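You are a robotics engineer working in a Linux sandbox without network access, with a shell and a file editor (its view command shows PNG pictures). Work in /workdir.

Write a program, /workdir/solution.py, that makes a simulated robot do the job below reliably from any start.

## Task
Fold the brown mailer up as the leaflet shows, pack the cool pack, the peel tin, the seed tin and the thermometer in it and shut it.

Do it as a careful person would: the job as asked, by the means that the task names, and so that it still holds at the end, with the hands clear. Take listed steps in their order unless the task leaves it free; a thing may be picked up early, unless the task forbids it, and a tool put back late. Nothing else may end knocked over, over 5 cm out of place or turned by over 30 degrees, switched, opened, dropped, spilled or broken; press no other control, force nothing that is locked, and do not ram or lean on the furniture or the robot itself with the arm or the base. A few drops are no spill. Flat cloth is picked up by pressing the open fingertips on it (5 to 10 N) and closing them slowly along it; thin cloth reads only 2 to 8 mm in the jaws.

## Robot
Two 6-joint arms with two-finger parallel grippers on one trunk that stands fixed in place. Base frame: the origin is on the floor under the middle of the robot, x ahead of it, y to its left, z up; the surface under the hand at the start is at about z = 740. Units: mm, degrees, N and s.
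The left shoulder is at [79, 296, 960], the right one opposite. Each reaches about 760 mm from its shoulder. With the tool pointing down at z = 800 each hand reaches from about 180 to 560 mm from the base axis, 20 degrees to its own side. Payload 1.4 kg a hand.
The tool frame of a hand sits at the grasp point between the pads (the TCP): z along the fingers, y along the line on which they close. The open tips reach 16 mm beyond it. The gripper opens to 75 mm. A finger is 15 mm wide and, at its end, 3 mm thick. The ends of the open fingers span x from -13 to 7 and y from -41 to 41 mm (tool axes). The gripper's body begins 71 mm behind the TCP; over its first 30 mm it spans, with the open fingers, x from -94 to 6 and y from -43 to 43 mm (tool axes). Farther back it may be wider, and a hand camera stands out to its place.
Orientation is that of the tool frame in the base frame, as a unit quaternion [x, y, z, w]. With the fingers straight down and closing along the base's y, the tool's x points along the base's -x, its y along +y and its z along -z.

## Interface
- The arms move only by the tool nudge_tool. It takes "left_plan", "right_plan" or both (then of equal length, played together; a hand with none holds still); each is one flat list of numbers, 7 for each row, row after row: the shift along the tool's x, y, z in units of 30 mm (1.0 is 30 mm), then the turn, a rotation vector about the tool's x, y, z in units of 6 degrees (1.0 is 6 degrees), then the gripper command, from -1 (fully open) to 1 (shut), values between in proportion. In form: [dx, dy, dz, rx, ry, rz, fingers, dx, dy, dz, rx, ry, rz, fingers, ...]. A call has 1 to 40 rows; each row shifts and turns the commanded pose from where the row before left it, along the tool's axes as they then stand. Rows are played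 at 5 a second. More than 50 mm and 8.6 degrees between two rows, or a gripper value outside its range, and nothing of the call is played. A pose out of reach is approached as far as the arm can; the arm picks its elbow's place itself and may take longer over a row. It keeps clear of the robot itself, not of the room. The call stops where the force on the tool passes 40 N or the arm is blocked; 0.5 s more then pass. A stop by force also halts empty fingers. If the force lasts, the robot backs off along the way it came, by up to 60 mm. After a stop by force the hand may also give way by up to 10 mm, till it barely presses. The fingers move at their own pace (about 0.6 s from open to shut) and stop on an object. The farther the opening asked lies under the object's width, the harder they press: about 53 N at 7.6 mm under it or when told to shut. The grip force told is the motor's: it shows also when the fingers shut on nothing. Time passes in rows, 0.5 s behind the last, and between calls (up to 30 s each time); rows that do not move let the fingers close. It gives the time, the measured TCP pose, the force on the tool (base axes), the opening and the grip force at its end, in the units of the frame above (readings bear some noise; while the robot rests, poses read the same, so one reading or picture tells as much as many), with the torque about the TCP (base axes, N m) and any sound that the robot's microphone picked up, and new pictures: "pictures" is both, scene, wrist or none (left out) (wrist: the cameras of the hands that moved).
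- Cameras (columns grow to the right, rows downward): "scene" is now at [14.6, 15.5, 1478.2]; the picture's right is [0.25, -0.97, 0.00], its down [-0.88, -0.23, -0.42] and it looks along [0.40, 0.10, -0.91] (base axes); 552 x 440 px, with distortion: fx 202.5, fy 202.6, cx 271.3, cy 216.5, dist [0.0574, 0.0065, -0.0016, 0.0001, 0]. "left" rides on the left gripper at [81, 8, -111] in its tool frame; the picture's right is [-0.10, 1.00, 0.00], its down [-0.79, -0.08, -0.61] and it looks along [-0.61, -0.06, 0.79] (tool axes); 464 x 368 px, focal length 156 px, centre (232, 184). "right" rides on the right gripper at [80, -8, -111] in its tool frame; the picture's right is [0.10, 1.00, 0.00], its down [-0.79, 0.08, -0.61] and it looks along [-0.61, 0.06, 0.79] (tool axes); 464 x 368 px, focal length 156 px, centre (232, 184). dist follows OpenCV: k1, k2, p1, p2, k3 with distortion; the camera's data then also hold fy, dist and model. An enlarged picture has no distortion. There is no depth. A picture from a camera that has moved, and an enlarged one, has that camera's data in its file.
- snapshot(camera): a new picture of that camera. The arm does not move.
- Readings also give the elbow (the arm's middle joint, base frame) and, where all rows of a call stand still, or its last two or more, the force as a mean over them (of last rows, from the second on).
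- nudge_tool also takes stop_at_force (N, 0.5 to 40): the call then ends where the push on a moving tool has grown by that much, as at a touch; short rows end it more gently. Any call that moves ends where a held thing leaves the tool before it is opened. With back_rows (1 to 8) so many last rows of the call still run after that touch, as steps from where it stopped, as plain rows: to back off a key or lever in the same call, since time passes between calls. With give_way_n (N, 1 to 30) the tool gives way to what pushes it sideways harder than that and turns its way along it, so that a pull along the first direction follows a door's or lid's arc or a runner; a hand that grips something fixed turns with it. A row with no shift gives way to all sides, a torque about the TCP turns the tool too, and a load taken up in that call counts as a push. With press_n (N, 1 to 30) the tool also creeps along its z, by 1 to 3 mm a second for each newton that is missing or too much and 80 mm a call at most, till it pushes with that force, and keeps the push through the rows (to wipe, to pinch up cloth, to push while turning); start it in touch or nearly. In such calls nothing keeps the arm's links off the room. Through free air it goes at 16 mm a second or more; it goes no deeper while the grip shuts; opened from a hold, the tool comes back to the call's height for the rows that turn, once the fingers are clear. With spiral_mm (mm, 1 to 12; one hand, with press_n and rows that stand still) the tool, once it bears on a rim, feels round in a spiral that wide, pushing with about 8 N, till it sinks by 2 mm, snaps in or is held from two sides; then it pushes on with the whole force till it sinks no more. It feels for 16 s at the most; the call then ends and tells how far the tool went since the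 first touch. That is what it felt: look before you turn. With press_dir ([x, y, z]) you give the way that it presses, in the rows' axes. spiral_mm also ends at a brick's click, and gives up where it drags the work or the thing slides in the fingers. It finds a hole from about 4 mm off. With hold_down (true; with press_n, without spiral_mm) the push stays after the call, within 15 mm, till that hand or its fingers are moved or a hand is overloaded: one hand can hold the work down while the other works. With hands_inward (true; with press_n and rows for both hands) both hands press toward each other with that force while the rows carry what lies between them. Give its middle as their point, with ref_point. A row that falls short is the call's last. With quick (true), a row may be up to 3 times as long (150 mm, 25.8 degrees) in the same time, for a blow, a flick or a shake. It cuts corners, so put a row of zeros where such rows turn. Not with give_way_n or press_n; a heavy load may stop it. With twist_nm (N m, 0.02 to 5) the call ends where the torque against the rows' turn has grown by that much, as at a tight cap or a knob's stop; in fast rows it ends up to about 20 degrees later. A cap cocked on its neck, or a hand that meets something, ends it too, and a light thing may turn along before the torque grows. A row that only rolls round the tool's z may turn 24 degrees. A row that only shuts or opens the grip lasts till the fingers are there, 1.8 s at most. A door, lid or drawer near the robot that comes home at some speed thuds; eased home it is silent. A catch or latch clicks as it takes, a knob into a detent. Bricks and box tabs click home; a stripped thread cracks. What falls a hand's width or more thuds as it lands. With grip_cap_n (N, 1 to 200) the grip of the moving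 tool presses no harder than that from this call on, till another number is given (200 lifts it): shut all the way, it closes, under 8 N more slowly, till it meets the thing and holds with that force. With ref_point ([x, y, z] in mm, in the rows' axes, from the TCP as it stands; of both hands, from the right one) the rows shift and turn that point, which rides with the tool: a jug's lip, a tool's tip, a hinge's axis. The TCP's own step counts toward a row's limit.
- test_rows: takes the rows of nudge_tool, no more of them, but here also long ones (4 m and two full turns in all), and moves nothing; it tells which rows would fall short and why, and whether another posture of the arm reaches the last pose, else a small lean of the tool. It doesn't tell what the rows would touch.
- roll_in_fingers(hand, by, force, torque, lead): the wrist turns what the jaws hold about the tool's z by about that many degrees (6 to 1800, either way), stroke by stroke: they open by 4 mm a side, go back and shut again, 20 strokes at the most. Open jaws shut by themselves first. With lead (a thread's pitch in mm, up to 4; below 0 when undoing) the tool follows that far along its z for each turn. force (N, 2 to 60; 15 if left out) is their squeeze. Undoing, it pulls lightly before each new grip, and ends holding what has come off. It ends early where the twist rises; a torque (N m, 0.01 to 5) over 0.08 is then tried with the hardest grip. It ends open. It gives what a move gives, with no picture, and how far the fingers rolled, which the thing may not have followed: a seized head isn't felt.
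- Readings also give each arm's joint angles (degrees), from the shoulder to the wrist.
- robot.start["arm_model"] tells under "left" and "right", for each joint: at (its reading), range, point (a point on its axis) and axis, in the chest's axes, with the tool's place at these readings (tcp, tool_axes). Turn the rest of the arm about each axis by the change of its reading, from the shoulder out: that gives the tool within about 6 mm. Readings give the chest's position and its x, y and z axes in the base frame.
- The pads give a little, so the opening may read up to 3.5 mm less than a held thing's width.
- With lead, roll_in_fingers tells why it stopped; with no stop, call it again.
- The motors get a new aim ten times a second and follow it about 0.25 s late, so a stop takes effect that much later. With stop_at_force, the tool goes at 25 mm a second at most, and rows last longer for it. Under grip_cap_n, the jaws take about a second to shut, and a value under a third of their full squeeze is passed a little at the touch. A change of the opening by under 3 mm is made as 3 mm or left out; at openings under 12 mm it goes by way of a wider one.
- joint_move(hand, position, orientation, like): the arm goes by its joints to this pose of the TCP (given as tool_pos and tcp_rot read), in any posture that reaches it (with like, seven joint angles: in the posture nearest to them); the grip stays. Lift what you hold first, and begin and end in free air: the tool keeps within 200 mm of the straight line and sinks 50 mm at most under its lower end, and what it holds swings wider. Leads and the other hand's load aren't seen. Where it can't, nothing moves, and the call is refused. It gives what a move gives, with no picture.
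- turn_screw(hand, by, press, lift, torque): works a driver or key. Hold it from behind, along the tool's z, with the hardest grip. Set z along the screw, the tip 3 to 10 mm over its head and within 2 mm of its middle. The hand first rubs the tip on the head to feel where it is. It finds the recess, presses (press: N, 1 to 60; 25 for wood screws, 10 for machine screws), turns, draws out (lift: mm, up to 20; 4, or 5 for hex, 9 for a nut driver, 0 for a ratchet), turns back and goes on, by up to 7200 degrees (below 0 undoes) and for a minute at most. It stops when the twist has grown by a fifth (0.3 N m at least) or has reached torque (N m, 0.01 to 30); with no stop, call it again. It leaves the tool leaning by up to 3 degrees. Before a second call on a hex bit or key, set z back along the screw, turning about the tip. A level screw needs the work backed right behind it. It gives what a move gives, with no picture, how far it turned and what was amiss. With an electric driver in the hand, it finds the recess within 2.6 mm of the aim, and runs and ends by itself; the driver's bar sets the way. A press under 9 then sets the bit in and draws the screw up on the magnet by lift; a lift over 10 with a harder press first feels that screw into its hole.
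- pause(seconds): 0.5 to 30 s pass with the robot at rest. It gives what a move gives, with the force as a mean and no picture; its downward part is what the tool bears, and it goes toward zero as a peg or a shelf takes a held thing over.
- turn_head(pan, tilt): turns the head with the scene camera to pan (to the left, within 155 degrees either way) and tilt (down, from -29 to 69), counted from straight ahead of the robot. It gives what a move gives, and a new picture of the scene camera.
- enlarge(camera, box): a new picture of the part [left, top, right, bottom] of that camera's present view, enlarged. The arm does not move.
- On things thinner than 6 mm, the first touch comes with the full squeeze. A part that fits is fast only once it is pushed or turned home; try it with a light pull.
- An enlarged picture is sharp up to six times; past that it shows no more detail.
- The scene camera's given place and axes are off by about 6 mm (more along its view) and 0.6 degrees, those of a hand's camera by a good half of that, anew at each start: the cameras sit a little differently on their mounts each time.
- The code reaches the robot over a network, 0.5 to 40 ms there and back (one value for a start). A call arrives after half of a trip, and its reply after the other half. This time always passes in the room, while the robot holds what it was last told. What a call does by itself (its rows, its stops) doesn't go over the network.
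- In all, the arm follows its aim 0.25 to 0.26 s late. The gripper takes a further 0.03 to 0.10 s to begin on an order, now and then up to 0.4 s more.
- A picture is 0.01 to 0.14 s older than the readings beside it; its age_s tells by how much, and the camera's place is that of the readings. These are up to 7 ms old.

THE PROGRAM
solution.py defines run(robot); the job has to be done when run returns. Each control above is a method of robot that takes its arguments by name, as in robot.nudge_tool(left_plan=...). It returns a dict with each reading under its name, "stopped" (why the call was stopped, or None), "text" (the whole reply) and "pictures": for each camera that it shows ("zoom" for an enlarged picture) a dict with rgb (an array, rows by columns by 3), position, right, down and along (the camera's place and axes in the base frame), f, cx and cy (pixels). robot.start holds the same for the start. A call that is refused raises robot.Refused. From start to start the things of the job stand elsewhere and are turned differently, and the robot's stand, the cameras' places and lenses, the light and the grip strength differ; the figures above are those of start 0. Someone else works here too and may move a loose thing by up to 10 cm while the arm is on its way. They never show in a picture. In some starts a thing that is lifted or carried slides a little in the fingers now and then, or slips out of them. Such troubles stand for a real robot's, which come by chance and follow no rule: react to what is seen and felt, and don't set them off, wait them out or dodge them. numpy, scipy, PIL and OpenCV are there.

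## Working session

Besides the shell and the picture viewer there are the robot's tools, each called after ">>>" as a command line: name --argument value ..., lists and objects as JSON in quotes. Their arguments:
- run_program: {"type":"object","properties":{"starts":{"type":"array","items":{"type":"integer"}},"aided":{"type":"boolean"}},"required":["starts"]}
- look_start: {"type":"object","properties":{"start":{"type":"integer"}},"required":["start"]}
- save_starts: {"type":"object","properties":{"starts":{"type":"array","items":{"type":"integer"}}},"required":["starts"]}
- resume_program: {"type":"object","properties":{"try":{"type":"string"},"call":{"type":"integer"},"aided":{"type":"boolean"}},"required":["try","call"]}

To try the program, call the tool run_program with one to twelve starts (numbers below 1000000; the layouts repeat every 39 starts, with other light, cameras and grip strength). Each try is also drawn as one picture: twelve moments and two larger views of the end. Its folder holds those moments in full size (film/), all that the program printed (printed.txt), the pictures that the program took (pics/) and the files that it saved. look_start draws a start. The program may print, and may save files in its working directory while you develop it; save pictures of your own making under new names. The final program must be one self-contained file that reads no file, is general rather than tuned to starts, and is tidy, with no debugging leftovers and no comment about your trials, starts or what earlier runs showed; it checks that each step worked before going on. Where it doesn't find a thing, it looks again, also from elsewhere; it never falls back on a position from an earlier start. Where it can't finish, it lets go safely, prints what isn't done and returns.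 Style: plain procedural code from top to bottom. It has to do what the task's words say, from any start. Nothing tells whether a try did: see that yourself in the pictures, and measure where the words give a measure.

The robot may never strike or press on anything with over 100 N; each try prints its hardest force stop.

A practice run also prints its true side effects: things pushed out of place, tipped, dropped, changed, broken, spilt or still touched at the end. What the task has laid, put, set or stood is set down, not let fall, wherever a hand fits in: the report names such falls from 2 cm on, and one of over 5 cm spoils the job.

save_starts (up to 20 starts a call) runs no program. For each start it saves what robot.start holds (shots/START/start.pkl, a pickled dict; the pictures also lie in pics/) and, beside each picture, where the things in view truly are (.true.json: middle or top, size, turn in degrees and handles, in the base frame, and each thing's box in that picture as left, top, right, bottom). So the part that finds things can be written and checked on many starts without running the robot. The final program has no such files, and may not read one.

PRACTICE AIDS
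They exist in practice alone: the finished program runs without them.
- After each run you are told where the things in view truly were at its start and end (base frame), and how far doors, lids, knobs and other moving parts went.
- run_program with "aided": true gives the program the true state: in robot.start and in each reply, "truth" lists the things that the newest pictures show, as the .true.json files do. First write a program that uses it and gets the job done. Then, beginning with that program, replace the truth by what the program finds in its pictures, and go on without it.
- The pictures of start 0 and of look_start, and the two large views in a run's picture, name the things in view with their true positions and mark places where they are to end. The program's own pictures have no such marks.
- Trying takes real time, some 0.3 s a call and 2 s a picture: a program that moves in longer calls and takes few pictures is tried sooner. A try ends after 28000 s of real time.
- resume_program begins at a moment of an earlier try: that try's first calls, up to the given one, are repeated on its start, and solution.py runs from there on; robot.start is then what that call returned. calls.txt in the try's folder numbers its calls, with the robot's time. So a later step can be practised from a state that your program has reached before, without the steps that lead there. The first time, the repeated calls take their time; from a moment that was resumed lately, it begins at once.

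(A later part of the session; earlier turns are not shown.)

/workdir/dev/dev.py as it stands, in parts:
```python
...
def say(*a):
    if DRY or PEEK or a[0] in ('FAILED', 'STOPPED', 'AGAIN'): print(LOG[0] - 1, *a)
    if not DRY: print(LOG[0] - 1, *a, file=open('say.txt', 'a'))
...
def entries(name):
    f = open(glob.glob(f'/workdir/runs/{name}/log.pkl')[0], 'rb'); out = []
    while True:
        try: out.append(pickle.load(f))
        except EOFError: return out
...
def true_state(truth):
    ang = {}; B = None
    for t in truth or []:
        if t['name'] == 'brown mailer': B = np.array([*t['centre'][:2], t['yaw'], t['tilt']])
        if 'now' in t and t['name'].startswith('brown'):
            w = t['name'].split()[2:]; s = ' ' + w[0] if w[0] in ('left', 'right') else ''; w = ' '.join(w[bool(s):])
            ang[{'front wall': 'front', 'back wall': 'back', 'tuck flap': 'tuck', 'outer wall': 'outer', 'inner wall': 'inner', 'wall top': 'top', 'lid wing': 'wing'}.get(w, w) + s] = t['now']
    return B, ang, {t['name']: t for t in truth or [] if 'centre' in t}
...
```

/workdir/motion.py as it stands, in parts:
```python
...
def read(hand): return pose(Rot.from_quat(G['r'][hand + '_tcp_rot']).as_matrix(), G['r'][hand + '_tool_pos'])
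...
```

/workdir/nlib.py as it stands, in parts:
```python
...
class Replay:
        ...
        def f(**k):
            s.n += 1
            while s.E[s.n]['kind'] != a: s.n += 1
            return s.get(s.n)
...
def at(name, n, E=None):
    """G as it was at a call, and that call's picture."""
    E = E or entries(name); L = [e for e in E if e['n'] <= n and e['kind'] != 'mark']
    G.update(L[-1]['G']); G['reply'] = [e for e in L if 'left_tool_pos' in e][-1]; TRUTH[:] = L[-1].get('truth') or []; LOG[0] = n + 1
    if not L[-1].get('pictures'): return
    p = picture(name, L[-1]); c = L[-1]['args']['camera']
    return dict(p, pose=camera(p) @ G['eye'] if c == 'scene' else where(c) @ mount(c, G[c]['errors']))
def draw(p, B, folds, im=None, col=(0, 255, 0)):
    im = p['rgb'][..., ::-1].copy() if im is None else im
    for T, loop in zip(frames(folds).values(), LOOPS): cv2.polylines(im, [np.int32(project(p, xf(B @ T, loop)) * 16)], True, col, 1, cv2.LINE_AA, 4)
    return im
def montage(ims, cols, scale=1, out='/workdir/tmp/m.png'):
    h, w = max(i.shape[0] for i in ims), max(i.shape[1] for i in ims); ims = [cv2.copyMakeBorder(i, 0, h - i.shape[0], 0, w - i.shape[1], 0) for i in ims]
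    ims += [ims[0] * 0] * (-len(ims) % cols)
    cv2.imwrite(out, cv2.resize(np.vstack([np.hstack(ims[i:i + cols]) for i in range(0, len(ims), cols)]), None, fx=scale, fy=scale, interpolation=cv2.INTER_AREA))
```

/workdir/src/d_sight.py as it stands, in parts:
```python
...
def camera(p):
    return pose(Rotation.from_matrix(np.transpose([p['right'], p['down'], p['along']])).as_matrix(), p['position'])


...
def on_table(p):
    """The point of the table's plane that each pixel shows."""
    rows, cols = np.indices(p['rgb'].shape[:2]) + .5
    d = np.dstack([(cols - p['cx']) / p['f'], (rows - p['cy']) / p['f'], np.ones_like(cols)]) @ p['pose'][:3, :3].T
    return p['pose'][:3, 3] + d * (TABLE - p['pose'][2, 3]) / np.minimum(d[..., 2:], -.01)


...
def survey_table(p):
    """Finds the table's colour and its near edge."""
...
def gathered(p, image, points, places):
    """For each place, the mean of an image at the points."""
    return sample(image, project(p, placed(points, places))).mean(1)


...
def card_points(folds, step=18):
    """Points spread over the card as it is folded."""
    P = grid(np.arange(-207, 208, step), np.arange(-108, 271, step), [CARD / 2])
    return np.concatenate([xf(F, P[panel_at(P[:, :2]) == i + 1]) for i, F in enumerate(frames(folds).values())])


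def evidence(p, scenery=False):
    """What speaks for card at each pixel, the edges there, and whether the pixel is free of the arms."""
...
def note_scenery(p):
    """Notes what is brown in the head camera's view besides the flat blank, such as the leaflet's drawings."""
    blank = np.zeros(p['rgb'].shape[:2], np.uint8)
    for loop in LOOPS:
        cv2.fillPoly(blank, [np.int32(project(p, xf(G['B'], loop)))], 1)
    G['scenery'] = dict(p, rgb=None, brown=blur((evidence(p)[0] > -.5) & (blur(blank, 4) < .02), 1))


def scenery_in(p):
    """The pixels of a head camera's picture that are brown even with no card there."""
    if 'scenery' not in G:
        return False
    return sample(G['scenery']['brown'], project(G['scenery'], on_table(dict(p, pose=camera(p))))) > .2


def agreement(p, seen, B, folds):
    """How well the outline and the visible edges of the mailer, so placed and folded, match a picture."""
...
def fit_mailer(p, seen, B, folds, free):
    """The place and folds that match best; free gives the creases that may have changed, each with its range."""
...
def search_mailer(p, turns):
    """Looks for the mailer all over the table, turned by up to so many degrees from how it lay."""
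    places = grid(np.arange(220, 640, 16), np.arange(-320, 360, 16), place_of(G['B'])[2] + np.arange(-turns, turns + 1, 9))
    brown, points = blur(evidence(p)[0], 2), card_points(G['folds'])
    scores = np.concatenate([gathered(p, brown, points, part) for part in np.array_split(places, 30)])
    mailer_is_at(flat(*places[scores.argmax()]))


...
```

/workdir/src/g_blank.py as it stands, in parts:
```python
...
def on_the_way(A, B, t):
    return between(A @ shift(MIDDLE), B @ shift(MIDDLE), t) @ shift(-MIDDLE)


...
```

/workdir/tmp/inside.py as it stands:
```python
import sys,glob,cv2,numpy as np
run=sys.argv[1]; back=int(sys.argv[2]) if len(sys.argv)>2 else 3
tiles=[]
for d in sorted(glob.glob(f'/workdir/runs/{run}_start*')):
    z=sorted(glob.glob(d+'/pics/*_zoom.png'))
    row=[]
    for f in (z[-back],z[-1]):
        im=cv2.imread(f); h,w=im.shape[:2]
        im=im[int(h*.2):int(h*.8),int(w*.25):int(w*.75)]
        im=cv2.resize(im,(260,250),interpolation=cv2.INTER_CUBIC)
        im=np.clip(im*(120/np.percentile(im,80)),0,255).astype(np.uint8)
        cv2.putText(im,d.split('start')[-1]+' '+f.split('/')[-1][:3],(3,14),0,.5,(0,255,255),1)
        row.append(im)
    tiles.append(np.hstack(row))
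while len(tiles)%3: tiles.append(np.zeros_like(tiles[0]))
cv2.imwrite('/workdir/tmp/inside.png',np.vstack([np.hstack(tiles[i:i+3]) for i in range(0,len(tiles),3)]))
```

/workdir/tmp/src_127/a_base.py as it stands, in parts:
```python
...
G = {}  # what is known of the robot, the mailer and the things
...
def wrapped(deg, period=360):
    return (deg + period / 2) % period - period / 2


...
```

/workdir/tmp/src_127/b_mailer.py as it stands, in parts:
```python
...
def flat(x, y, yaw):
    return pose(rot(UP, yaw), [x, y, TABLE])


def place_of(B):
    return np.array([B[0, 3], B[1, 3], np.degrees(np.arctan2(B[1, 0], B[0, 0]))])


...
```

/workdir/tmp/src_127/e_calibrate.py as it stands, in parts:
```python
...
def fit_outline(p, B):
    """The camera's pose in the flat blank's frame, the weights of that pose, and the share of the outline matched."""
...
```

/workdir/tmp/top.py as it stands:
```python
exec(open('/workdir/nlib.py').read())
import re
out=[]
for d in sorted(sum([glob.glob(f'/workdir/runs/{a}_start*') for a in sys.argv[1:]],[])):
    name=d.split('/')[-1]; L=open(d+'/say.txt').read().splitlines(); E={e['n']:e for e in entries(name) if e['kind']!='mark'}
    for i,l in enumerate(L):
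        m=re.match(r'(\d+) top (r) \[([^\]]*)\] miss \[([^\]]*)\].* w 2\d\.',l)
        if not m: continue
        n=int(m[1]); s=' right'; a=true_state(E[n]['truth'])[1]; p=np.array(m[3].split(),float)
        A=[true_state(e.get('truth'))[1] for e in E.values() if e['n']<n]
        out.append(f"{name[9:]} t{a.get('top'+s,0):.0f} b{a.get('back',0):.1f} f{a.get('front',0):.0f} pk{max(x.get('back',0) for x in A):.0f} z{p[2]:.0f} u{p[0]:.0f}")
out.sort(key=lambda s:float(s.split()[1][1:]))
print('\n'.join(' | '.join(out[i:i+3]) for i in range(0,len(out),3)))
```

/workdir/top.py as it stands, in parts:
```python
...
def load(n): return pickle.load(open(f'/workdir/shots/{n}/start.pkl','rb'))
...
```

```bash
cd /workdir; python3 tmp/inside.py 133 5; ls -la tmp/inside.png
```

```text
-rw-r--r-- 1 agent agent 2398917 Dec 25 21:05 tmp/inside.png
```

View /workdir/tmp/inside.png

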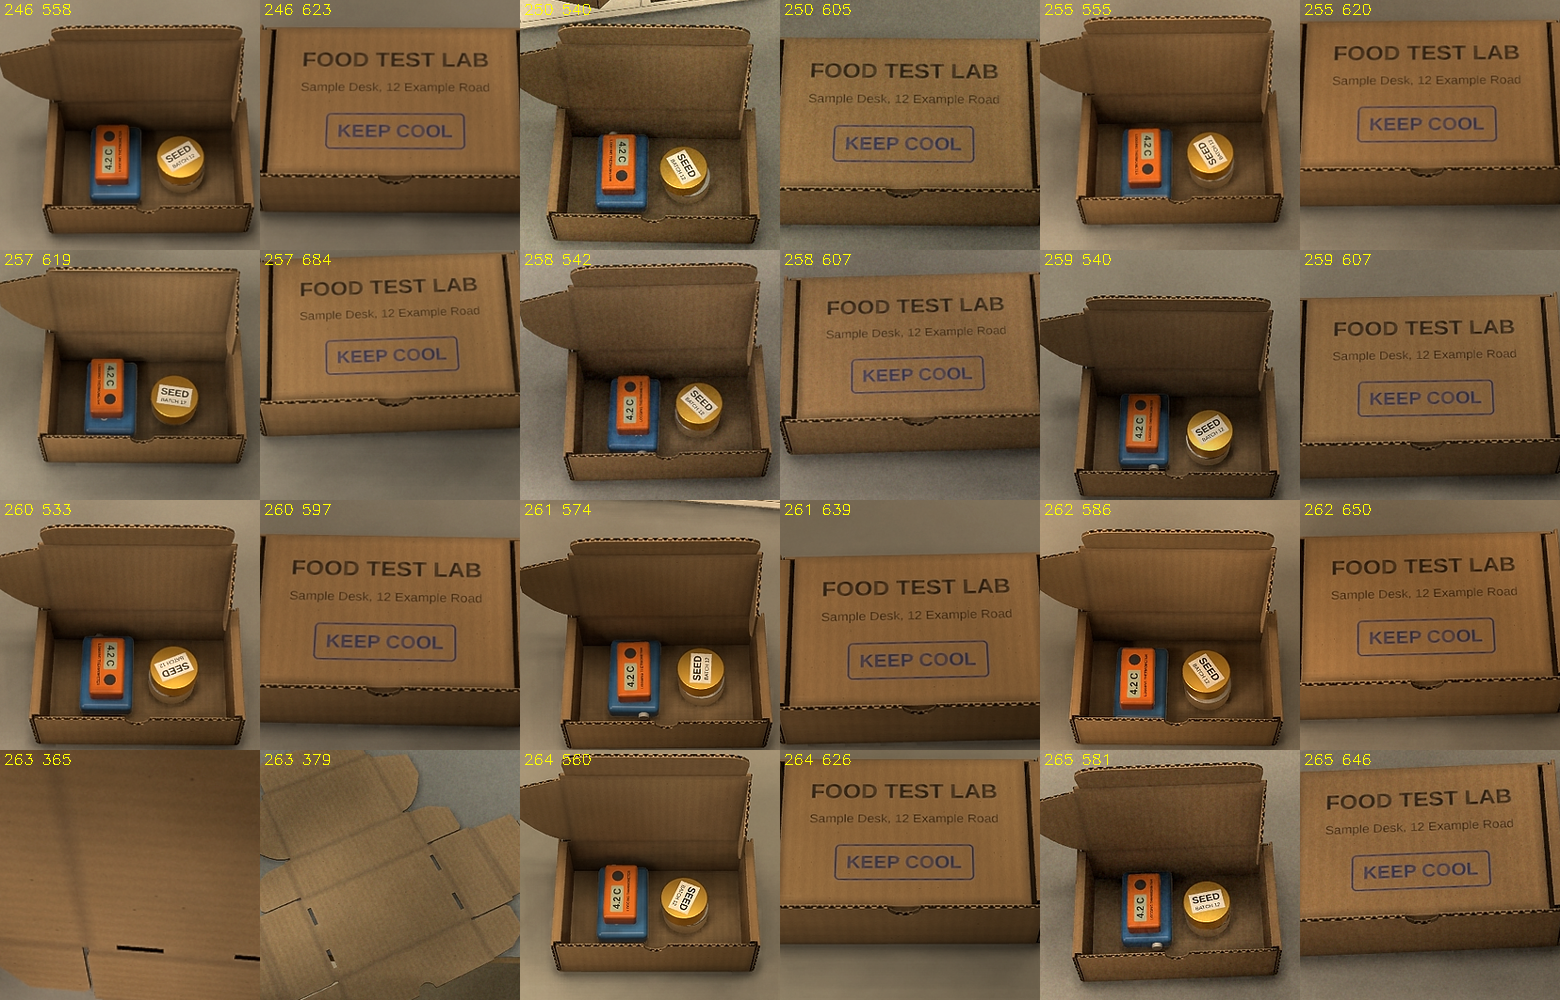

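```bash
cd /workdir; cat > tmp/r263.py <<'E'
exec(open('/workdir/nlib.py').read())
import json
name='130_start211'; E=entries(name)
at(name,2,E); G.update([e for e in E if e['kind']=='mark'][0]['G'])
G.update(eye=np.eye(4),B=flat(400,0,0),folds={}); G.pop('scenery',None)
def pic(k):
    j=json.load(open(f'runs/133_start263/pics/{k:03d}_zoom.json')); j['rgb']=cv2.imread(f'runs/133_start263/pics/{k:03d}_zoom.png')[...,::-1].copy()
    return dict(j,pose=camera(j)@G['eye'])
p=pic(5); survey_table(p); print('edge',G['edge'],G['grey']); search_mailer(p,180); print(place_of(G['B']))
ov=p
def lk(k,B0):
    p=pic(k); seen=evidence(p,scenery_in(p)); B,f=fit_mailer(p,seen,B0,{},{})
    points, place = card_points({}), place_of(B)[None]
    cover = gathered(p, seen[0], points, place)[0] / (gathered(p, abs(seen[0]), points, place)[0] + .02)
    print(k,'from',place_of(B0).round(0),'to',place_of(B).round(1),'cover %.2f'%cover,'agree %.0f'%agreement(p,seen,B,{}), 'outline share %.2f'%fit_outline(p,B)[2])
    return p,B
ims=[]
p,B=lk(6,G['B']); G['B']=B; note_scenery(ov); ims.append(draw(p,B,{}))
for k in (144,159,168,178,187,196,205,236):
    p=pic(k); 
    # centre of the zoom on the table
    X=on_table(p); print(k,'view centre',X[X.shape[0]//2,X.shape[1]//2].round(0))
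    search_mailer(p,180); p,B=lk(k,G['B']); ims.append(draw(p,B,{}))
montage(ims,3,.8)
E
python3 tmp/r263.py; grep -n "force\|stop" runs/133_start263/calls.txt | head; sed -n 1,140p runs/133_start263/calls.txt | tail -22
```

```text
edge 252 [4.6 0.2 0. ]
[412. -80. 135.]
6 from [412. -80. 135.] to [416.  -78.7 139. ] cover 0.97 agree 9865 outline share 0.87
144 view centre [ 393. -118.  740.]
144 from [412. -80. 139.] to [416.  -78.4 139. ] cover 0.97 agree 9809 outline share 0.86
159 view centre [ 393. -118.  740.]
159 from [396.  48. 175.] to [400.7  48.4 170.7] cover 0.97 agree 9933 outline share 0.89
168 view centre [400.  -2. 740.]
168 from [ 380.  112. -158.] to [ 385.   107.9 -159.2] cover 0.98 agree 9146 outline share 0.91
178 view centre [377.  32. 740.]
178 from [ 364.   64. -131.] to [ 361.5   61.6 -131.8] cover 0.98 agree 8551 outline share 0.91
187 view centre [396. -10. 740.]
187 from [ 268.  128. -122.] to [ 268.5  123.4 -118.3] cover 0.97 agree 6998 outline share 0.78
196 view centre [389.  -5. 740.]
196 from [316.  32. -86.] to [317.3  26.7 -86. ] cover 0.98 agree 8677 outline share 0.85
205 view centre [351. -16. 740.]
205 from [316.   0. -68.] to [313.6 -11.6 -64.4] cover 0.97 agree 8249 outline share 0.80
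236 view centre [361. -17. 740.]
236 from [316.   0. -68.] to [313.3 -11.7 -64.4] cover 0.97 agree 8430 outline share 0.82
119 145.2 s nudge_tool
120 147.0 s nudge_tool
121 149.7 s nudge_tool
122 150.4 s joint_move
123 151.2 s joint_move
124 151.2 s enlarge
125 151.9 s enlarge
126 155.6 s nudge_tool
127 157.3 s nudge_tool
128 162.6 s nudge_tool
129 163.8 s nudge_tool
130 164.9 s nudge_tool
131 166.6 s nudge_tool
132 168.4 s nudge_tool
133 170.2 s nudge_tool
134 170.9 s joint_move
135 171.6 s joint_move
136 171.6 s enlarge
137 176.2 s nudge_tool
138 177.9 s nudge_tool
139 182.7 s nudge_tool
140 184.1 s nudge_tool
```

View /workdir/tmp/m.png

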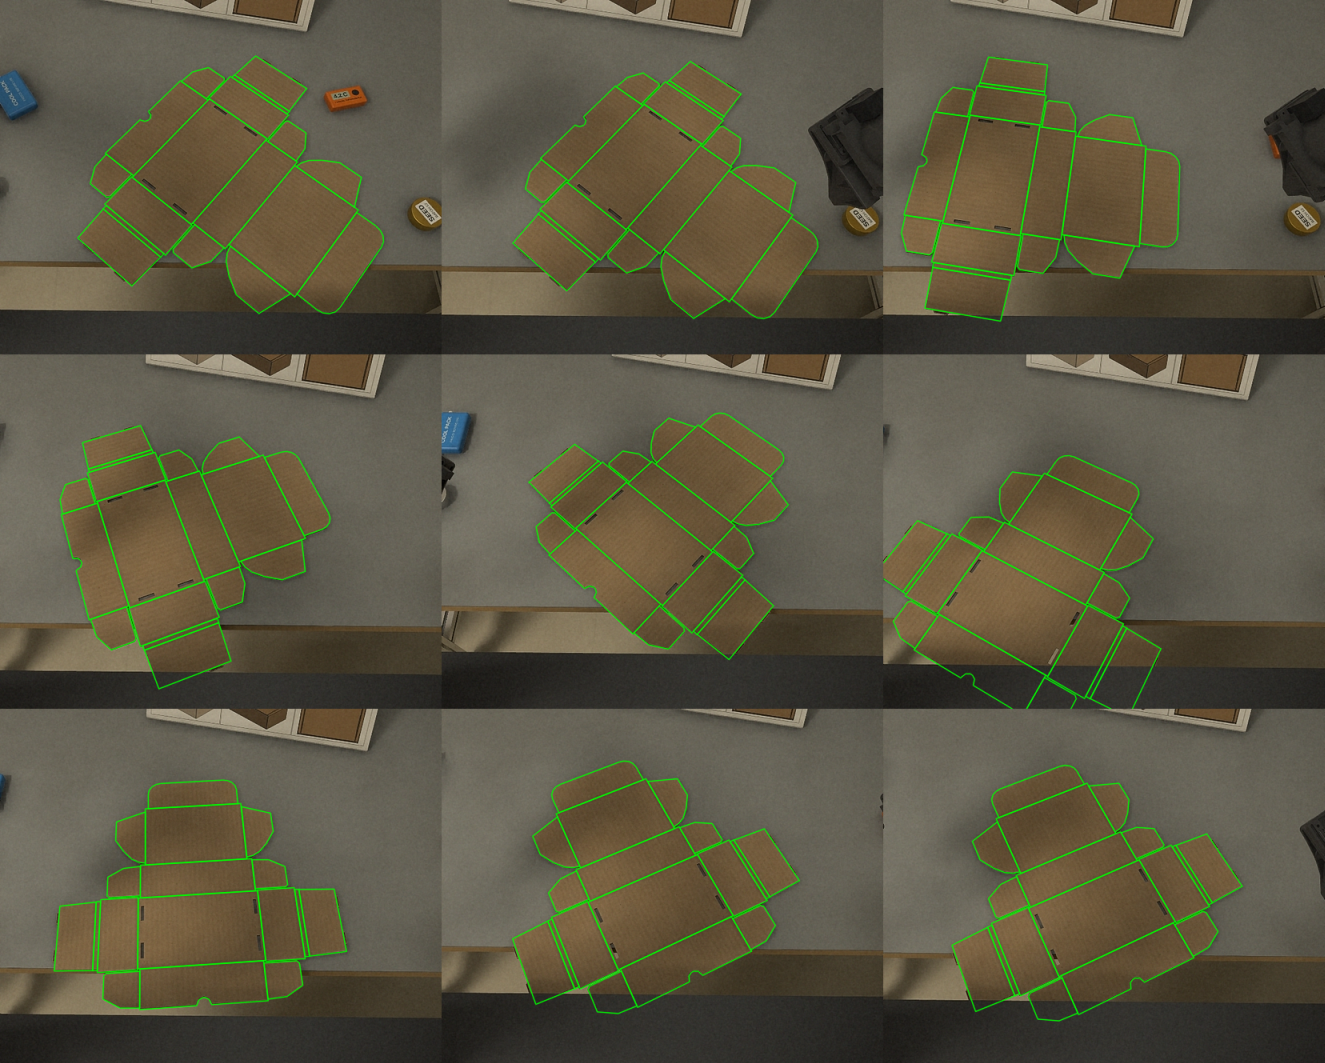

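```bash
cd /workdir; cat >> tmp/r263.py <<'E'
print('---')
ims=[]
p,B=lk(159,flat(416,-78.4,139)); ims.append(draw(p,B,{}))
target=flat(350,60,180)
for k in (168,178,187,196,205):
    A=B; turn=wrapped(180-place_of(A)[2]); 
    B0=on_the_way(A,target,.9); p,B=lk(k,B0); ims.append(draw(p,B,{}))
montage(ims,3,.8)
E
python3 tmp/r263.py | sed -n '/---/,$p'; sed -n 1,200p src/c_arm.py | grep -n "def \|Stopped" ; grep -rh "COVER" runs/1[12]*/printed.txt | sort | uniq -c
```

```text
---
159 from [416. -78. 139.] to [390.9 -12.4 110. ] cover 0.78 agree 6056 outline share 0.24
168 from [356.  56. 173.] to [ 384.9  107.8 -159.3] cover 0.98 agree 9154 outline share 0.91
178 from [ 353.   65. -178.] to [ 361.4   61.6 -131.7] cover 0.98 agree 8553 outline share 0.91
187 from [ 351.   62. -175.] to [338.1 131.2 132.1] cover 0.81 agree 4816 outline share 0.25
196 from [349.  69. 175.] to [384.2  84.8 155.2] cover 0.81 agree 6220 outline share 0.24
205 from [353.  63. 178.] to [367.5  67.  175.5] cover 0.75 agree 5959 outline share 0.27
19:def forward(hand, q):
34:def inverse(hand, T):
52:def room(hand, T):
60:def weight_torques(hand, q):
66:def joint_errors(errors, torques):
71:def true_pose(hand, errors, q, torques):
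75:def mount(hand, errors):
79:def reading(hand):
83:def joints_for(hand, T):
90:def where(hand):
96:def width(hand):
103:def call(name, **arguments):
109:        raise Stopped(why) from None
116:def axes(z, x):
123:def aim(lean, toward):
128:def lowest(R):
134:def goal(R, p, point=TIP, F=(0, 0, 0), w=0):
139:def moved(g, T):
143:def at_mailer(*arguments, **named):
148:def stay(hand, **changes):
152:def drawn_back(g, mm, up=0):
156:def take_stock(hand):
161:def in_reach(hand, g):
165:    def spare(T):
174:    raise Stopped('out of reach')
177:def blend(hand, a, b, t, by_joints):
185:def command(hand, g):
194:def rows_to(goals, mm, deg, by_joints):
```

View /workdir/tmp/m.png

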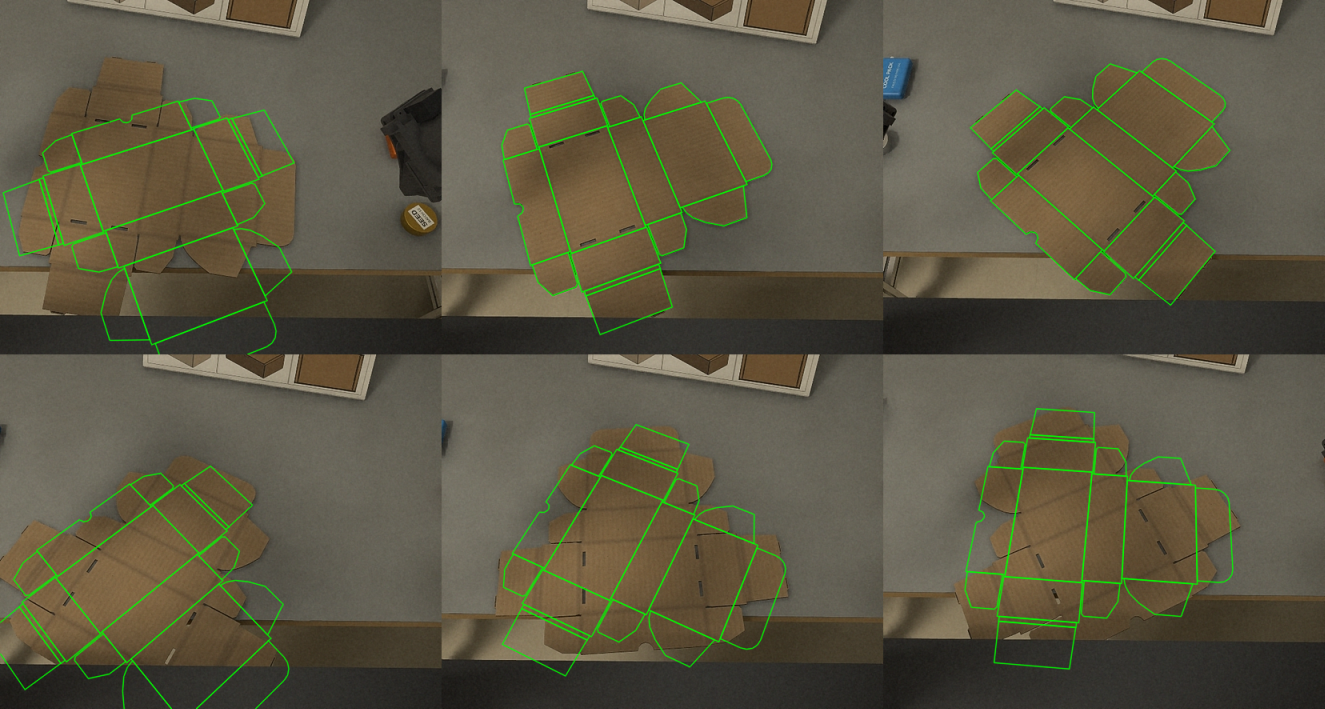

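```bash
cd /workdir; grep -r "COVER" runs/*/printed.txt | cut -c1-120 | tail -40; ls runs | tail -100 | tr '\n' ' '; cat dev/dev.py | head -70
```

```text
runs/069_start36/printed.txt:6 COVER 0.70
runs/069_start36/printed.txt:9 COVER 0.70
runs/069_start36/printed.txt:12 COVER 0.70
runs/069_start36/printed.txt:15 COVER 0.70
runs/069_start6/printed.txt:6 COVER 0.74
runs/069_start6/printed.txt:40 COVER 0.74
runs/069_start6/printed.txt:42 COVER 0.75
113_start70 113_start91 114_start60 115_start60 116_start60 117_start100 117_start78 117_start79 117_start80 117_start81 117_start82 117_start83 117_start84 117_start85 117_start94 117_start97 117_start99 118_start78 118_start80 118_start86 118_start87 118_start88 118_start89 118_start90 118_start92 118_start93 118_start95 118_start96 118_start98 119_start78 120_start87 121_start87 122_start100 123_start83 124_start101 124_start105 124_start117 124_start133 124_start137 124_start140 124_start60 124_start78 124_start87 124_start88 124_start92 124_start98 125_start98 126_start98 127_start102 127_start103 127_start104 127_start106 127_start107 127_start108 127_start109 127_start110 127_start111 127_start112 127_start113 127_start88 128_start200 128_start201 128_start202 128_start203 128_start231 128_start232 128_start233 128_start234 128_start235 128_start236 128_start237 128_start238 129_start204 129_start206 129_start207 129_start208 129_start209 129_start210 129_start211 129_start212 129_start213 129_start214 129_start215 129_start217 130_start207 130_start211 131_start211 132_start207 133_start246 133_start250 133_start255 133_start257 133_start258 133_start259 133_start260 133_start261 133_start262 133_start263 133_start264 133_start265 import pickle, glob, time, sys
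np.set_printoptions(precision=1, suppress=True, linewidth=170)
LOG = [0]
def dbg(*a): pass
def say(*a):
    if DRY or PEEK or a[0] in ('FAILED', 'STOPPED', 'AGAIN'): print(LOG[0] - 1, *a)
    if not DRY: print(LOG[0] - 1, *a, file=open('say.txt', 'a'))
def strip(b):
    if isinstance(b, dict): return {x: strip(y) for x, y in b.items() if x not in ('rgb', 'robot', 'arm_model') and not callable(y)}
    return b
def log(kind, r, **k):
    d = strip(r); d.update(k, kind=kind, n=LOG[0], G=strip({a: b for a, b in G.items() if a != 'reply'}))
    if not DRY:
        for c, p in r.get('pictures', {}).items(): cv2.imwrite(f'L{LOG[0]:03d}_{c}.png', p['rgb'][..., ::-1])
        pickle.dump(d, open('log.pkl', 'ab'))
    LOG[0] += 1
    if r.get('truth'): TRUTH[:] = r['truth']
    if r.get('stopped'): say('STOPPED', r['stopped'][:80])
    if r.get('heard'): say('heard', r['heard'])
DRY = False; TRUTH = []
def mark(tag):
    LOG[0] -= 1; log('mark', dict(G['reply'], pictures={}, stopped=None, heard=None, truth=None), tag=tag); say('MARK', tag, 't=%.0f' % G['reply']['time'])
def entries(name):
    f = open(glob.glob(f'/workdir/runs/{name}/log.pkl')[0], 'rb'); out = []
    while True:
        try: out.append(pickle.load(f))
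        except EOFError: return out
def picture(name, e):
    c, p = next(iter(e['pictures'].items())); p = dict(p)
    p['rgb'] = cv2.imread(glob.glob(f"/workdir/runs/{name}/L{e['n']:03d}_{c}.png")[0])[..., ::-1].copy(); return p
def resume(robot, name, n):
    L = [e for e in entries(name) if e['n'] <= n]
    G.update(L[-1]['G']); G['robot'] = robot
    G['reply'] = robot.start if 'left_tool_pos' in robot.start else [e for e in L if 'left_tool_pos' in e][-1]
    LOG[0] = n; log('start', G['reply'])
def true_state(truth):
    ang = {}; B = None
    for t in truth or []:
        if t['name'] == 'brown mailer': B = np.array([*t['centre'][:2], t['yaw'], t['tilt']])
        if 'now' in t and t['name'].startswith('brown'):
            w = t['name'].split()[2:]; s = ' ' + w[0] if w[0] in ('left', 'right') else ''; w = ' '.join(w[bool(s):])
            ang[{'front wall': 'front', 'back wall': 'back', 'tuck flap': 'tuck', 'outer wall': 'outer', 'inner wall': 'inner', 'wall top': 'top', 'lid wing': 'wing'}.get(w, w) + s] = t['now']
    return B, ang, {t['name']: t for t in truth or [] if 'centre' in t}
def short(k): return ''.join(w[0] for w in k.split()[:-1]) + k.split()[-1][0].upper() if ' ' in k else k
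def report(tag, names=None):
    B, ang, _ = true_state(TRUTH); b = place_of(G['B'])
    off = '' if B is None else 'err %s tilt %d' % (np.array([*(b - B[:3])[:2], wrapped(b[2] - B[2])]), B[3])
    say(tag, b.round(), off, ' '.join(f"{short(k)}:{G['folds'].get(k, 0):.0f}" + (f'/{ang[k]:.0f}' if k in ang else '') for k in PANELS
                                      if (names is None or k in names) and abs(G['folds'].get(k, 0)) + abs(ang.get(k, 0)) > 3 or abs(G['folds'].get(k, 0) - ang.get(k, G['folds'].get(k, 0))) > 8))
def report_item(name):
    t = true_state(TRUTH)[2].get(name); p = G['things'].get(name)
    say(name, p if p is None else p.round(), *([] if t is None else ['true', t['centre'], t['yaw'], t['tilt']]))
def sh(tag, hand):
    g = stay(hand); Bi = inv(G['B']); p = xf(Bi @ where(hand), g['point'])
    say(tag, hand[0], p, 'miss', p - xf(Bi @ g['T'], g['point']), 'F', Bi[:3, :3] @ G['reply'][hand + '_contact_force'], 'w', width(hand), 'ff', G['reply'][hand + '_finger_force'])
def peek(tag=''):
    if not PEEK: return
    zoom(xf(G['B'], [0, 20, 50]), 230); B, ang, _ = true_state(TRUTH)
    say('peek', tag, B, ' '.join(f'{short(n)}:{a:.0f}' for n, a in sorted(ang.items()) if abs(a) > 1.5))
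PEEK = False
SPLIT = [False]
_drive = drive
def drive(ways, *a, **k):
    if not SPLIT[0] or k.get('by_joints'): return _drive(ways, *a, **k)
    ways = {h: w if isinstance(w, list) else [w] for h, w in ways.items()}
    SPLIT[0] = False
    try:
        for i in range(max(map(len, ways.values()))):
            _drive({h: w[min(i, len(w) - 1)] for h, w in ways.items()}, *a, **k)
            zoom(xf(G['B'], [0, 60, 40]), 260); B, ang, _ = true_state(TRUTH); h = list(ways)[0]; g = stay(h); Bi = inv(G['B']); p = xf(Bi @ where(h), g['point'])
```

```bash
cd /workdir; grep "COVER" runs/1[012]*/say.txt | cut -c1-120 | tail -40; cat > tmp/cov.py <<'E'
exec(open('/workdir/nlib.py').read())
from multiprocessing import Pool
def one(name):
    out=[]
    try: E=entries(name)
    except Exception as e: return out
    says=[l.split() for l in open(f'runs/{name}/say.txt') if ' look ' in l]
    for l in says:
        n=int(l[0])
        e=[e for e in E if e['n']==n and e['kind']=='enlarge']
        nxt=[e for e in E if e['n']>n or (e['n']==n and e['kind']=='mark')]
        if not e or not nxt: continue
        try:
            p=at(name,n,E)
            Bt,ang,_=true_state(TRUTH)
            g=nxt[0]['G']; B,folds=g['B'],g['folds']
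            seen=evidence(p,scenery_in(p)); points, place = card_points(folds), place_of(B)[None]
            cover = gathered(p, seen[0], points, place)[0] / (gathered(p, abs(seen[0]), points, place)[0] + .02)
            out.append((name,n,cover,len(folds),[e['tag'] for e in E if e['kind']=='mark' and e['n']<n][-1:]))
        except Exception as ex: pass
    return out
names=[f.split('/')[-1] for f in sorted(glob.glob('runs/127_*')+glob.glob('runs/124_*')+glob.glob('runs/118_*'))]
with Pool(8) as P: R=sum(P.map(one,names),[])
pickle.dump(R,open('tmp/cov.pkl','wb'))
import collections
D=collections.defaultdict(list)
for r in R: D[(r[3]>0,str(r[4]))].append((round(float(r[2]),2),r[0],r[1]))
for k,v in D.items(): print(k,len(v),sorted(v)[:3])
E
nproc; time OMP_NUM_THREADS=1 python3 tmp/cov.py
```

```text
runs/109_start16/say.txt:416 COVER 0.83
runs/109_start16/say.txt:425 COVER 0.84
runs/109_start16/say.txt:434 COVER 0.84
runs/109_start16/say.txt:443 COVER 0.84
runs/109_start16/say.txt:452 COVER 0.84
runs/109_start19/say.txt:103 COVER 0.62
runs/111_start31/say.txt:366 COVER -0.66
runs/111_start31/say.txt:382 COVER 0.77
runs/111_start31/say.txt:397 COVER 0.66
runs/111_start31/say.txt:402 COVER 0.72
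runs/111_start31/say.txt:417 COVER 0.77
runs/111_start31/say.txt:437 COVER 0.78
runs/111_start31/say.txt:455 COVER 0.79
runs/113_start58/say.txt:124 COVER 0.62
runs/113_start60/say.txt:423 COVER 0.64
runs/113_start60/say.txt:428 COVER 0.66
runs/113_start60/say.txt:433 COVER 0.71
runs/117_start85/say.txt:511 COVER 0.85
runs/117_start97/say.txt:133 COVER 0.61
runs/118_start87/say.txt:347 COVER 0.59
runs/118_start87/say.txt:352 COVER 0.75
runs/118_start87/say.txt:360 COVER 0.71
runs/118_start87/say.txt:364 COVER 0.67
runs/118_start87/say.txt:369 COVER 0.36
runs/118_start87/say.txt:374 COVER 0.65
runs/118_start87/say.txt:379 COVER 0.67
runs/127_start103/say.txt:474 COVER 0.84
2
(False, '[]') 36 [(0.95, '127_start111', 6), (0.96, '118_start96', 6), (0.97, '118_start86', 6)]
(False, "['finding out where the hands are']") 138 [(0.95, '127_start111', 31), (0.96, '118_start95', 31), (0.96, '118_start96', 31)]
(False, "['moving the thermometer aside']") 28 [(0.97, '124_start101', 128), (0.97, '124_start60', 129), (0.98, '118_start78', 63)]
(False, "['moving the seed tin aside']") 23 [(0.97, '124_start101', 82), (0.98, '118_start78', 86), (0.98, '118_start80', 63)]
(False, "['sliding the blank into place']") 65 [(0.97, '118_start80', 108), (0.97, '118_start87', 100), (0.97, '118_start87', 108)]
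(True, "['lifting the front wall']") 38 [(0.97, '118_start92', 181), (0.97, '118_start93', 206), (0.97, '124_start101', 218)]
(True, "['lifting the tuck flap']") 36 [(0.97, '118_start80', 182), (0.97, '118_start92', 198), (0.97, '118_start95', 173)]
(True, "['folding the back wall up']") 33 [(0.96, '118_start90', 226), (0.97, '118_start78', 188), (0.97, '118_start80', 208)]
(True, "['folding the front wall up']") 33 [(0.92, '127_start103', 229), (0.93, '118_start87', 215), (0.93, '118_start92', 240)]
(True, "['turning the mailer to face the robot']") 33 [(0.97, '127_start102', 255), (0.98, '118_start78', 215), (0.98, '118_start80', 235)]
(True, "['folding the right ears in']") 38 [(0.98, '118_start78', 233), (0.98, '118_start80', 254), (0.98, '118_start86', 253)]
(True, "['folding the left ears in']") 33 [(0.98, '118_start78', 251), (0.98, '118_start80', 272), (0.98, '118_start86', 271)]
(True, "['lifting the right inner wall']") 35 [(0.98, '118_start78', 267), (0.98, '118_start80', 286), (0.98, '118_start86', 285)]
(True, "['folding the right side wall']") 39 [(0.71, '118_start87', 360), (0.75, '118_start87', 352), (0.97, '124_start87', 334)]
(True, "['lifting the left inner wall']") 34 [(0.98, '118_start78', 319), (0.98, '118_start80', 355), (0.98, '118_start86', 337)]
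(True, "['folding the left side wall']") 32 [(0.98, '118_start78', 348), (0.98, '118_start80', 385), (0.98, '118_start86', 367)]
(True, "['packing the cool pack']") 38 [(0.9, '118_start78', 365), (0.9, '118_start86', 389), (0.9, '118_start89', 420)]
(True, "['packing the peel tin']") 41 [(0.86, '118_start89', 438), (0.86, '118_start90', 434), (0.86, '118_start93', 463)]
(True, "['packing the seed tin']") 31 [(0.87, '118_start89', 456), (0.87, '118_start95', 420), (0.87, '127_start111', 468)]
(True, "['packing the thermometer']") 35 [(0.88, '118_start92', 540), (0.88, '124_start105', 464), (0.88, '127_start106', 499)]
(True, "['folding the right wing']") 62 [(0.84, '127_start103', 474), (0.89, '118_start95', 446), (0.89, '127_start108', 520)]
(True, "['folding the left wing']") 62 [(0.88, '127_start111', 513), (0.89, '118_start95', 465), (0.89, '124_start137', 520)]
(True, "['folding the tuck flap']") 31 [(0.9, '118_start95', 489), (0.91, '118_start89', 530), (0.91, '124_start140', 557)]
(True, "['shutting the lid']") 31 [(0.94, '127_start113', 566), (0.95, '118_start86', 526), (0.95, '124_start117', 549)]
(False, "['moving the cool pack aside']") 23 [(0.97, '124_start101', 146), (0.98, '118_start86', 62), (0.98, '118_start87', 86)]
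(False, "['moving the peel tin aside']") 25 [(0.97, '124_start101', 105), (0.97, '124_start140', 105), (0.98, '118_start86', 108)]
(False, "['finding the things']") 23 [(0.97, '124_start140', 60), (0.98, '124_start101', 60), (0.98, '124_start105', 60)]
real	1m17.325s
user	2m7.111s
sys	0m23.090s
```

```bash
cd /workdir; sed -n 95,210p src/g_blank.py; sed -n 100,114p src/c_arm.py; sed -n 192,294p src/c_arm.py; grep -h "STOPPED\|FAILED" runs/1[12]*/say.txt | cut -d' ' -f2- | cut -c1-90 | sed 's/[0-9.]\+/N/g' | sort | uniq -c | sort -rn | head -20
```

```text
    rise = bear(hand, 21)
    drive({hand: level(14, rise, 0)}, settle=5, jolts=1, grip_cap_n=13)
    dbg(sh('pinch %.1f' % dip, hand))
    first, angle = width(hand), 0
    for next_angle in 7, .6 * tilt, tilt:
        if width(hand) > length - 14:
            angle = next_angle
            drive({hand: way(angle, 16, rise)}, deg=6, grip_cap_n=13 if angle < 8 else 22)
            rise += bear(hand, 21) if angle < tilt else 0
    dbg(say('tilted', angle, width(hand)))
    if width(hand) > length - 14:
        call('pause', seconds=3)
        G['folds'][flap] = 19
    G['dips'][flap] = dip + (2 if first < length - 5 else -1.5)
    drive({hand: [way(angle / 2, 10, rise), way(angle / 2, 0, 5)]}, deg=6)
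    drive({hand: way(angle / 2, 0, 8, wide)}, settle=1, grip_cap_n=200)
    drive({hand: way(angle / 2, 0, 60, wide)})


def hold(hand, R, spot, force=22, over=110):
    """Presses the mailer down with the shut fingertips, coming in so high over the spot."""
    def press(z, newtons=0):
        return at_mailer(R, spot + z * UP, lowest(R), -newtons * UP)

    travel({hand: [above(stay(hand, w=0), max(over, 150)), press(over)]})
    drive({hand: [press(40), press(10)]}, 25)
    drive({hand: [press(0), press(0, force - 6)]}, 5)
    bear(hand, force)


def let_go(hand, back=0, up=110):
    drive({hand: [drawn_back(stay(hand), 0, 4), drawn_back(stay(hand), back, up)]}, 25)


def poke(wall, r, z, lean, F=(0, 0)):
    """Shut fingers that point in over a wall's crease, their tip r outside it and z over the table."""
    out = np.array([*PANELS[wall][2], 0])
    crease = np.r_[PANELS[wall][1], 0] - 24 * near_side()  # beside the front wall's thumb notch
    R = axes(-sn(lean) * out - cs(lean) * UP, near_side())
    return at_mailer(R, crease + r * out + z * UP, (0, -3 * np.sign(R[:, 1] @ out), 16), F[0] * out + F[1] * UP)


def behind(wall, angle, r, lean, force=0):
    """The fingertips on the outside of a wall that is folded by that angle."""
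    return poke(wall, r * cs(angle) + 1.4 * sn(angle), 1.4 + r * sn(angle) - 1.4 * cs(angle), lean,
                (-force * sn(angle), force * cs(angle)))


def overfold(hand, wall, angles, leans, holder=None):
    """Pushes a wall far past upright and holds it there until the crease has set, so that it springs back upright."""
    def way(angle, force, r=0):
        return behind(wall, angle, r or 50 - angle / 25, np.interp(angle, angles, leans), force)

    drive({hand: [way(a, 1 + a / 25) for a in np.linspace(angles[0], 136, 9)]}, 10)
    slowly = np.linspace((136, 6.5), (146, 26 if holder else 20), 18)  # the ears meet the floor
    drive({hand: [way(*a) for a in slowly]}, jolts=3)
    if holder:
        let_go(holder, 70, 20)
        drive({hand: dict(way(152, 0), F=way(172, 37)['F'])})  # nearly straight down, or the mailer would slide
    call('pause', seconds=8)
    dbg(peek('peak'))
    drive({hand: [way(*a) for a in ((135, 5, 43), (120, 3, 41), (100, 1, 39), (80, 0, 38), (70, 0, 38))]}, 15)
    drive({hand: drawn_back(stay(hand), 40, 20)})
    G['folds'].update({wall: 85, **{wall + ' ear' + end: -24 for end in END.values()}})


def raise_back(hand):
    """Gets under the raised tuck flap, lifts the lid to start the back wall's crease, and then folds that wall."""
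    hold(OTHER[hand], axes([0, sn(20), -cs(20)], near_side()), (-45 * near_side()[0], -15, CARD))
    travel({hand: poke('back', 250, 50, 57)})
    if fold('back') < 28:
        r = 167.5 + 31 * cs(fold('tuck'))
        drive({hand: [poke('back', *a) for a in ((234, 10, 57), (r + 5, 10, 57), (r + 1, 27, 68))]}, 10)
        drive({hand: [behind('back', a, r + 1, 80) for a in (17, 32, 46, 60, 40, 20)]}, 20)
        drive({hand: [poke('back', r, 34, 72), poke('back', 152, 28, 72)]}, 15)  # under the lid, which by now stands by itself
        dbg(peek('under'))
        drive({hand: [behind('back', a, r, 80) for a, r in ((23, 152), (33, 150), (32, 110))]}, 20)
        drive({hand: [behind('back', a, 105 + a / 6, 80, 2) for a in (45, 60, 70, 80)]}, 20)
        dbg(peek('up'))
        drive({hand: [behind('back', a, 112, 80) for a in (60, 40)]}, 25)
    drive({hand: poke('back', 90, 24, 68)}, 25)
    drive({hand: poke('back', 43, 22, 68)}, 12)
    overfold(hand, 'back', [35, 50, 80, 146], [68, 76, 76, 45], OTHER[hand])
    G['folds']['lid'] = -28
    drive({hand: poke('back', 200, 70, 57)})


def raise_front(hand):
    travel({hand: poke('front', 85, 50, 50)})
    hold(OTHER[hand], axes([0, sn(7), -cs(7)], near_side()) @ rot([0, -1, 0], 12), (0, 13, CARD), 18, 260)
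    drive({hand: [poke('front', 70, 10, 50), poke('front', 46, 10, 50)]}, 10)
    overfold(hand, 'front', [20, 50, 140], [50, 60, 60])
    let_go(OTHER[hand], up=260)
    travel({OTHER[hand]: above(home(OTHER[hand], 0), 260)})


def draw_round(target):
    """Takes the front wall between the fingers and draws the mailer over the table to the target."""
    A, hand = G['B'], 'left' if G['B'][0, 0] > 0 else 'right'
    R = axes(-UP, [-SIDE[hand], 0, 0]) @ rot([0, -1, 0], 18)

    def grip(t, z, w):
        return moved(goal(R, [0, -57, z], w=w), on_the_way(A, target, t))

    travel({hand: [above(stay(hand), 260), grip(0, 260, 38)], OTHER[hand]: home(OTHER[hand], 0, 450)})
    drive({hand: grip(0, 85, 38)})
    drive({hand: grip(0, 25, 38)}, 20)
    drive({hand: grip(0, 25, 0)}, settle=3)
    if not 1 < width(hand) < 6:
        raise Stopped('the wall is not in the fingers')
    drive({hand: [grip(t, 27, 0) for t in np.linspace(0, 1, 8)]}, 20, 5, settle=1)
    mailer_is_at(target)
    drive({hand: [grip(1, 25, 0), grip(1, 25, 38)]}, settle=2)
    drive({hand: grip(1, 120, 38)})
# ---------------------------------------------------------------- moving
# A goal holds a hand's pose T, the point of the tool that does the work, the force F there and the opening w.

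def call(name, **arguments):
    try:
        reply = getattr(G['robot'], name)(**arguments)
    except G['robot'].Refused as why:
        for hand in SIDE:
            take_stock(hand)
        raise Stopped(why) from None
    if 'left_tool_pos' in reply:
        G['reply'] = reply
    dbg(log(name, reply, args=arguments))
    return reply



def rows_to(goals, mm, deg, by_joints):
    """The rows that take each hand from its last goal to the one given."""
    rows = {hand: [] for hand in goals}
    steps = max(max(*gap(stay(h)['T'], g['T']) / (mm, deg), norm(g['F'] - stay(h)['F']) / 8, 1) for h, g in goals.items())
    for t in np.linspace(0, 1, int(np.ceil(steps)) + 1)[1:]:
        now = {h: blend(h, stay(h), g, t, by_joints) for h, g in goals.items()}
        asked = {h: command(h, g) for h, g in now.items()}
        parts = int(max(max(gap(G[h]['sent'], T) / (48, 8.4)) for h, T in asked.items())) + 1
        for h, T in asked.items():
            poses = [between(G[h]['sent'], T, k / parts) for k in range(parts + 1)]
            for D in (inv(A) @ B for A, B in zip(poses, poses[1:])):
                rows[h].append([*D[:3, 3] / 30, *np.degrees(rotvec(D[:3, :3])) / 6, np.clip(1 - now[h]['w'] / 37.5, -1, 1)])
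            G[h]['sent'] = T
    for h, g in goals.items():
        G[h]['goal'] = g
    return rows


def drive(ways, mm=30, deg=7, settle=0, by_joints=False, carrying=False, jolts=0, **options):
    """Takes the hands through their goals together, so many mm and degrees a row.

    Raises Stopped at a stop; but it goes on where card merely leaves the fingers, after so many jolts,
    and once where a way by the joints falls short.
    """
    ways = {h: [in_reach(h, g) for g in (way if isinstance(way, list) else [way])] for h, way in ways.items()}
    pressing = {h: stay(h) for h in SIDE if h not in ways and norm(stay(h)['F'])}
    rows, ends = {h: [] for h in ways}, []
    for i in range(max(map(len, ways.values()))):
        for h, more in rows_to({h: way[min(i, len(way) - 1)] for h, way in ways.items()}, mm, deg, by_joints).items():
            rows[h] += more
        ends.append(len(rows[h]))
    rows = {h: r + [[0] * 6 + r[-1][6:]] * settle for h, r in rows.items()}
    for first in range(0, ends[-1] + settle, 40):
        reply = call('nudge_tool', **{h + '_plan': np.ravel(r[first:first + 40]).tolist() for h, r in rows.items()}, **options)
        why = reply['stopped'] or ''
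        short = [h for h in ways if h + ' hand out of reach' in reply['text']]
        for h in SIDE if why else short:
            take_stock(h)
        row = re.search(r'row (\d+)', why)
        detour = short and by_joints and not why and jolts == 0
        if 'left the tool' in why and not carrying and jolts > -12 or why and jolts > 0 or detour:
            done = np.searchsorted(ends, first + (int(row[1]) if row else 40))
            rest = {h: way[min(done, len(way) - 1):] for h, way in ways.items()}
            return drive({**rest, **pressing}, mm, deg, settle, by_joints, jolts=jolts - 1, **options)
        if why or short:
            raise Stopped(why or 'out of reach')


def travel(ways, **options):
    drive(ways, 42, 7.5, by_joints=True, **options)


def bear(hand, newtons):
    """Corrects the hand's height until it presses down that hard; returns by how much."""
    total = 0
    for _ in range(3):
        excess = G['reply'][hand + '_contact_force'][2] - newtons
        if abs(excess) > 3.5 and excess * total >= 0:  # not to and fro: the joints' friction turns round with the hand
            rise = np.clip(excess / 3, -4, 4)
            drive({hand: moved(stay(hand), shift(rise * UP))})
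            total += rise
    return total


def above(g, height):
    """The goal with the fingertips lifted to that height over the table."""
    return dict(moved(g, shift((TABLE + height - xf(g['T'], TIP)[2]) * UP)), F=np.zeros(3))


def home(hand, w=75, out=310):
    return goal(aim(20, (out - 390) * .44 * SIDE[hand]), [295, out * SIDE[hand], 890], w=w)


def go_home(*hands, out=310):
    """Takes the hands out of the head camera's view of the work."""
    travel({h: home(h, stay(h)['w'], out) for h in hands or SIDE})
    for h in hands or SIDE:  # rows add up from the robot's own aim, which stops and shortfalls change: set it anew
        T = G[h]['sent']
        call('joint_move', hand=h, position=T[:3, 3].tolist(), like=G['reply'][h + '_joint angles'],
             orientation=Rotation.from_matrix(T[:3, :3]).as_quat().tolist())


def withdraw():
    """After a mishap: lets go, and draws the hands back and up and home; tells whether they got there."""
    order = sorted(SIDE, key=lambda h: width(h) < 1)  # a shut hand may be holding the mailer down, and leaves last
    low = [h for h in order if gap(stay(h)['T'], home(h)['T'])[0] > 60]
    for h in low:
        with suppress(Stopped):
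            drive({h: stay(h, F=np.zeros(3), w=max(width(h) + 12, stay(h)['w'], 40) * (width(h) > 1))}, settle=2, grip_cap_n=200)
    for back, up, apart in (60, 15, 0), (60, 15, 8), (20, 70, 20), (0, 120, 40):
        for h in list(low):
            with suppress(Stopped):
                g = moved(drawn_back(stay(h), back, up), shift([0, apart * SIDE[h], 0]))
                drive({h: [g, above(g, max(150, xf(g['T'], TIP)[2] - TABLE))]})
                low.remove(h)
        with suppress(Stopped):
            if not low:
                go_home()
                return True
        low = low or list(order)
    return False
    123 STOPPED stopped in row N (right hand): the held thing left the tool; the commanded pose 
     75 STOPPED stopped in row N (left hand): the held thing left the tool; the commanded pose i
     16 FAILED packing the peel tin out of reach
     14 STOPPED stopped in row N (right hand): the force on the tool passed its limit at N N (
     12 STOPPED stopped in row N (left hand): the force on the tool passed its limit at N N (t
      8 STOPPED stopped in row N (right hand): the held thing left the tool; the commanded pose
      8 STOPPED stopped in row N (right hand): the force on the tool passed its limit at N N (t
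      6 STOPPED stopped in row N (left hand): the force on the tool passed its limit at N N (th
      6 FAILED moving the seed tin aside the thing is no longer there
      6 FAILED lifting the right inner wall stopped in row N (right hand): the force on the tool p
      5 FAILED packing the cool pack stopped in row N (left hand): the held thing left the tool; t
      5 FAILED moving the thermometer aside the thing is no longer there
      5 FAILED folding the right ears in stopped in row N (left hand): the force on the tool pass
      4 FAILED sliding the blank into place stopped in row N (right hand): the force on the tool 
      4 FAILED packing the cool pack the thing is no longer there
      4 FAILED moving the peel tin aside the thing is no longer there
      4 FAILED folding the right side wall stopped in row N (right hand): the force on the tool p
      3 FAILED packing the thermometer the thing is no longer there
      2 STOPPED stopped in row N (right hand): the arm was blocked (hand on something outside); 
      2 FAILED sliding the blank into place stopped in row N (right hand): the arm was blocked (ha
```

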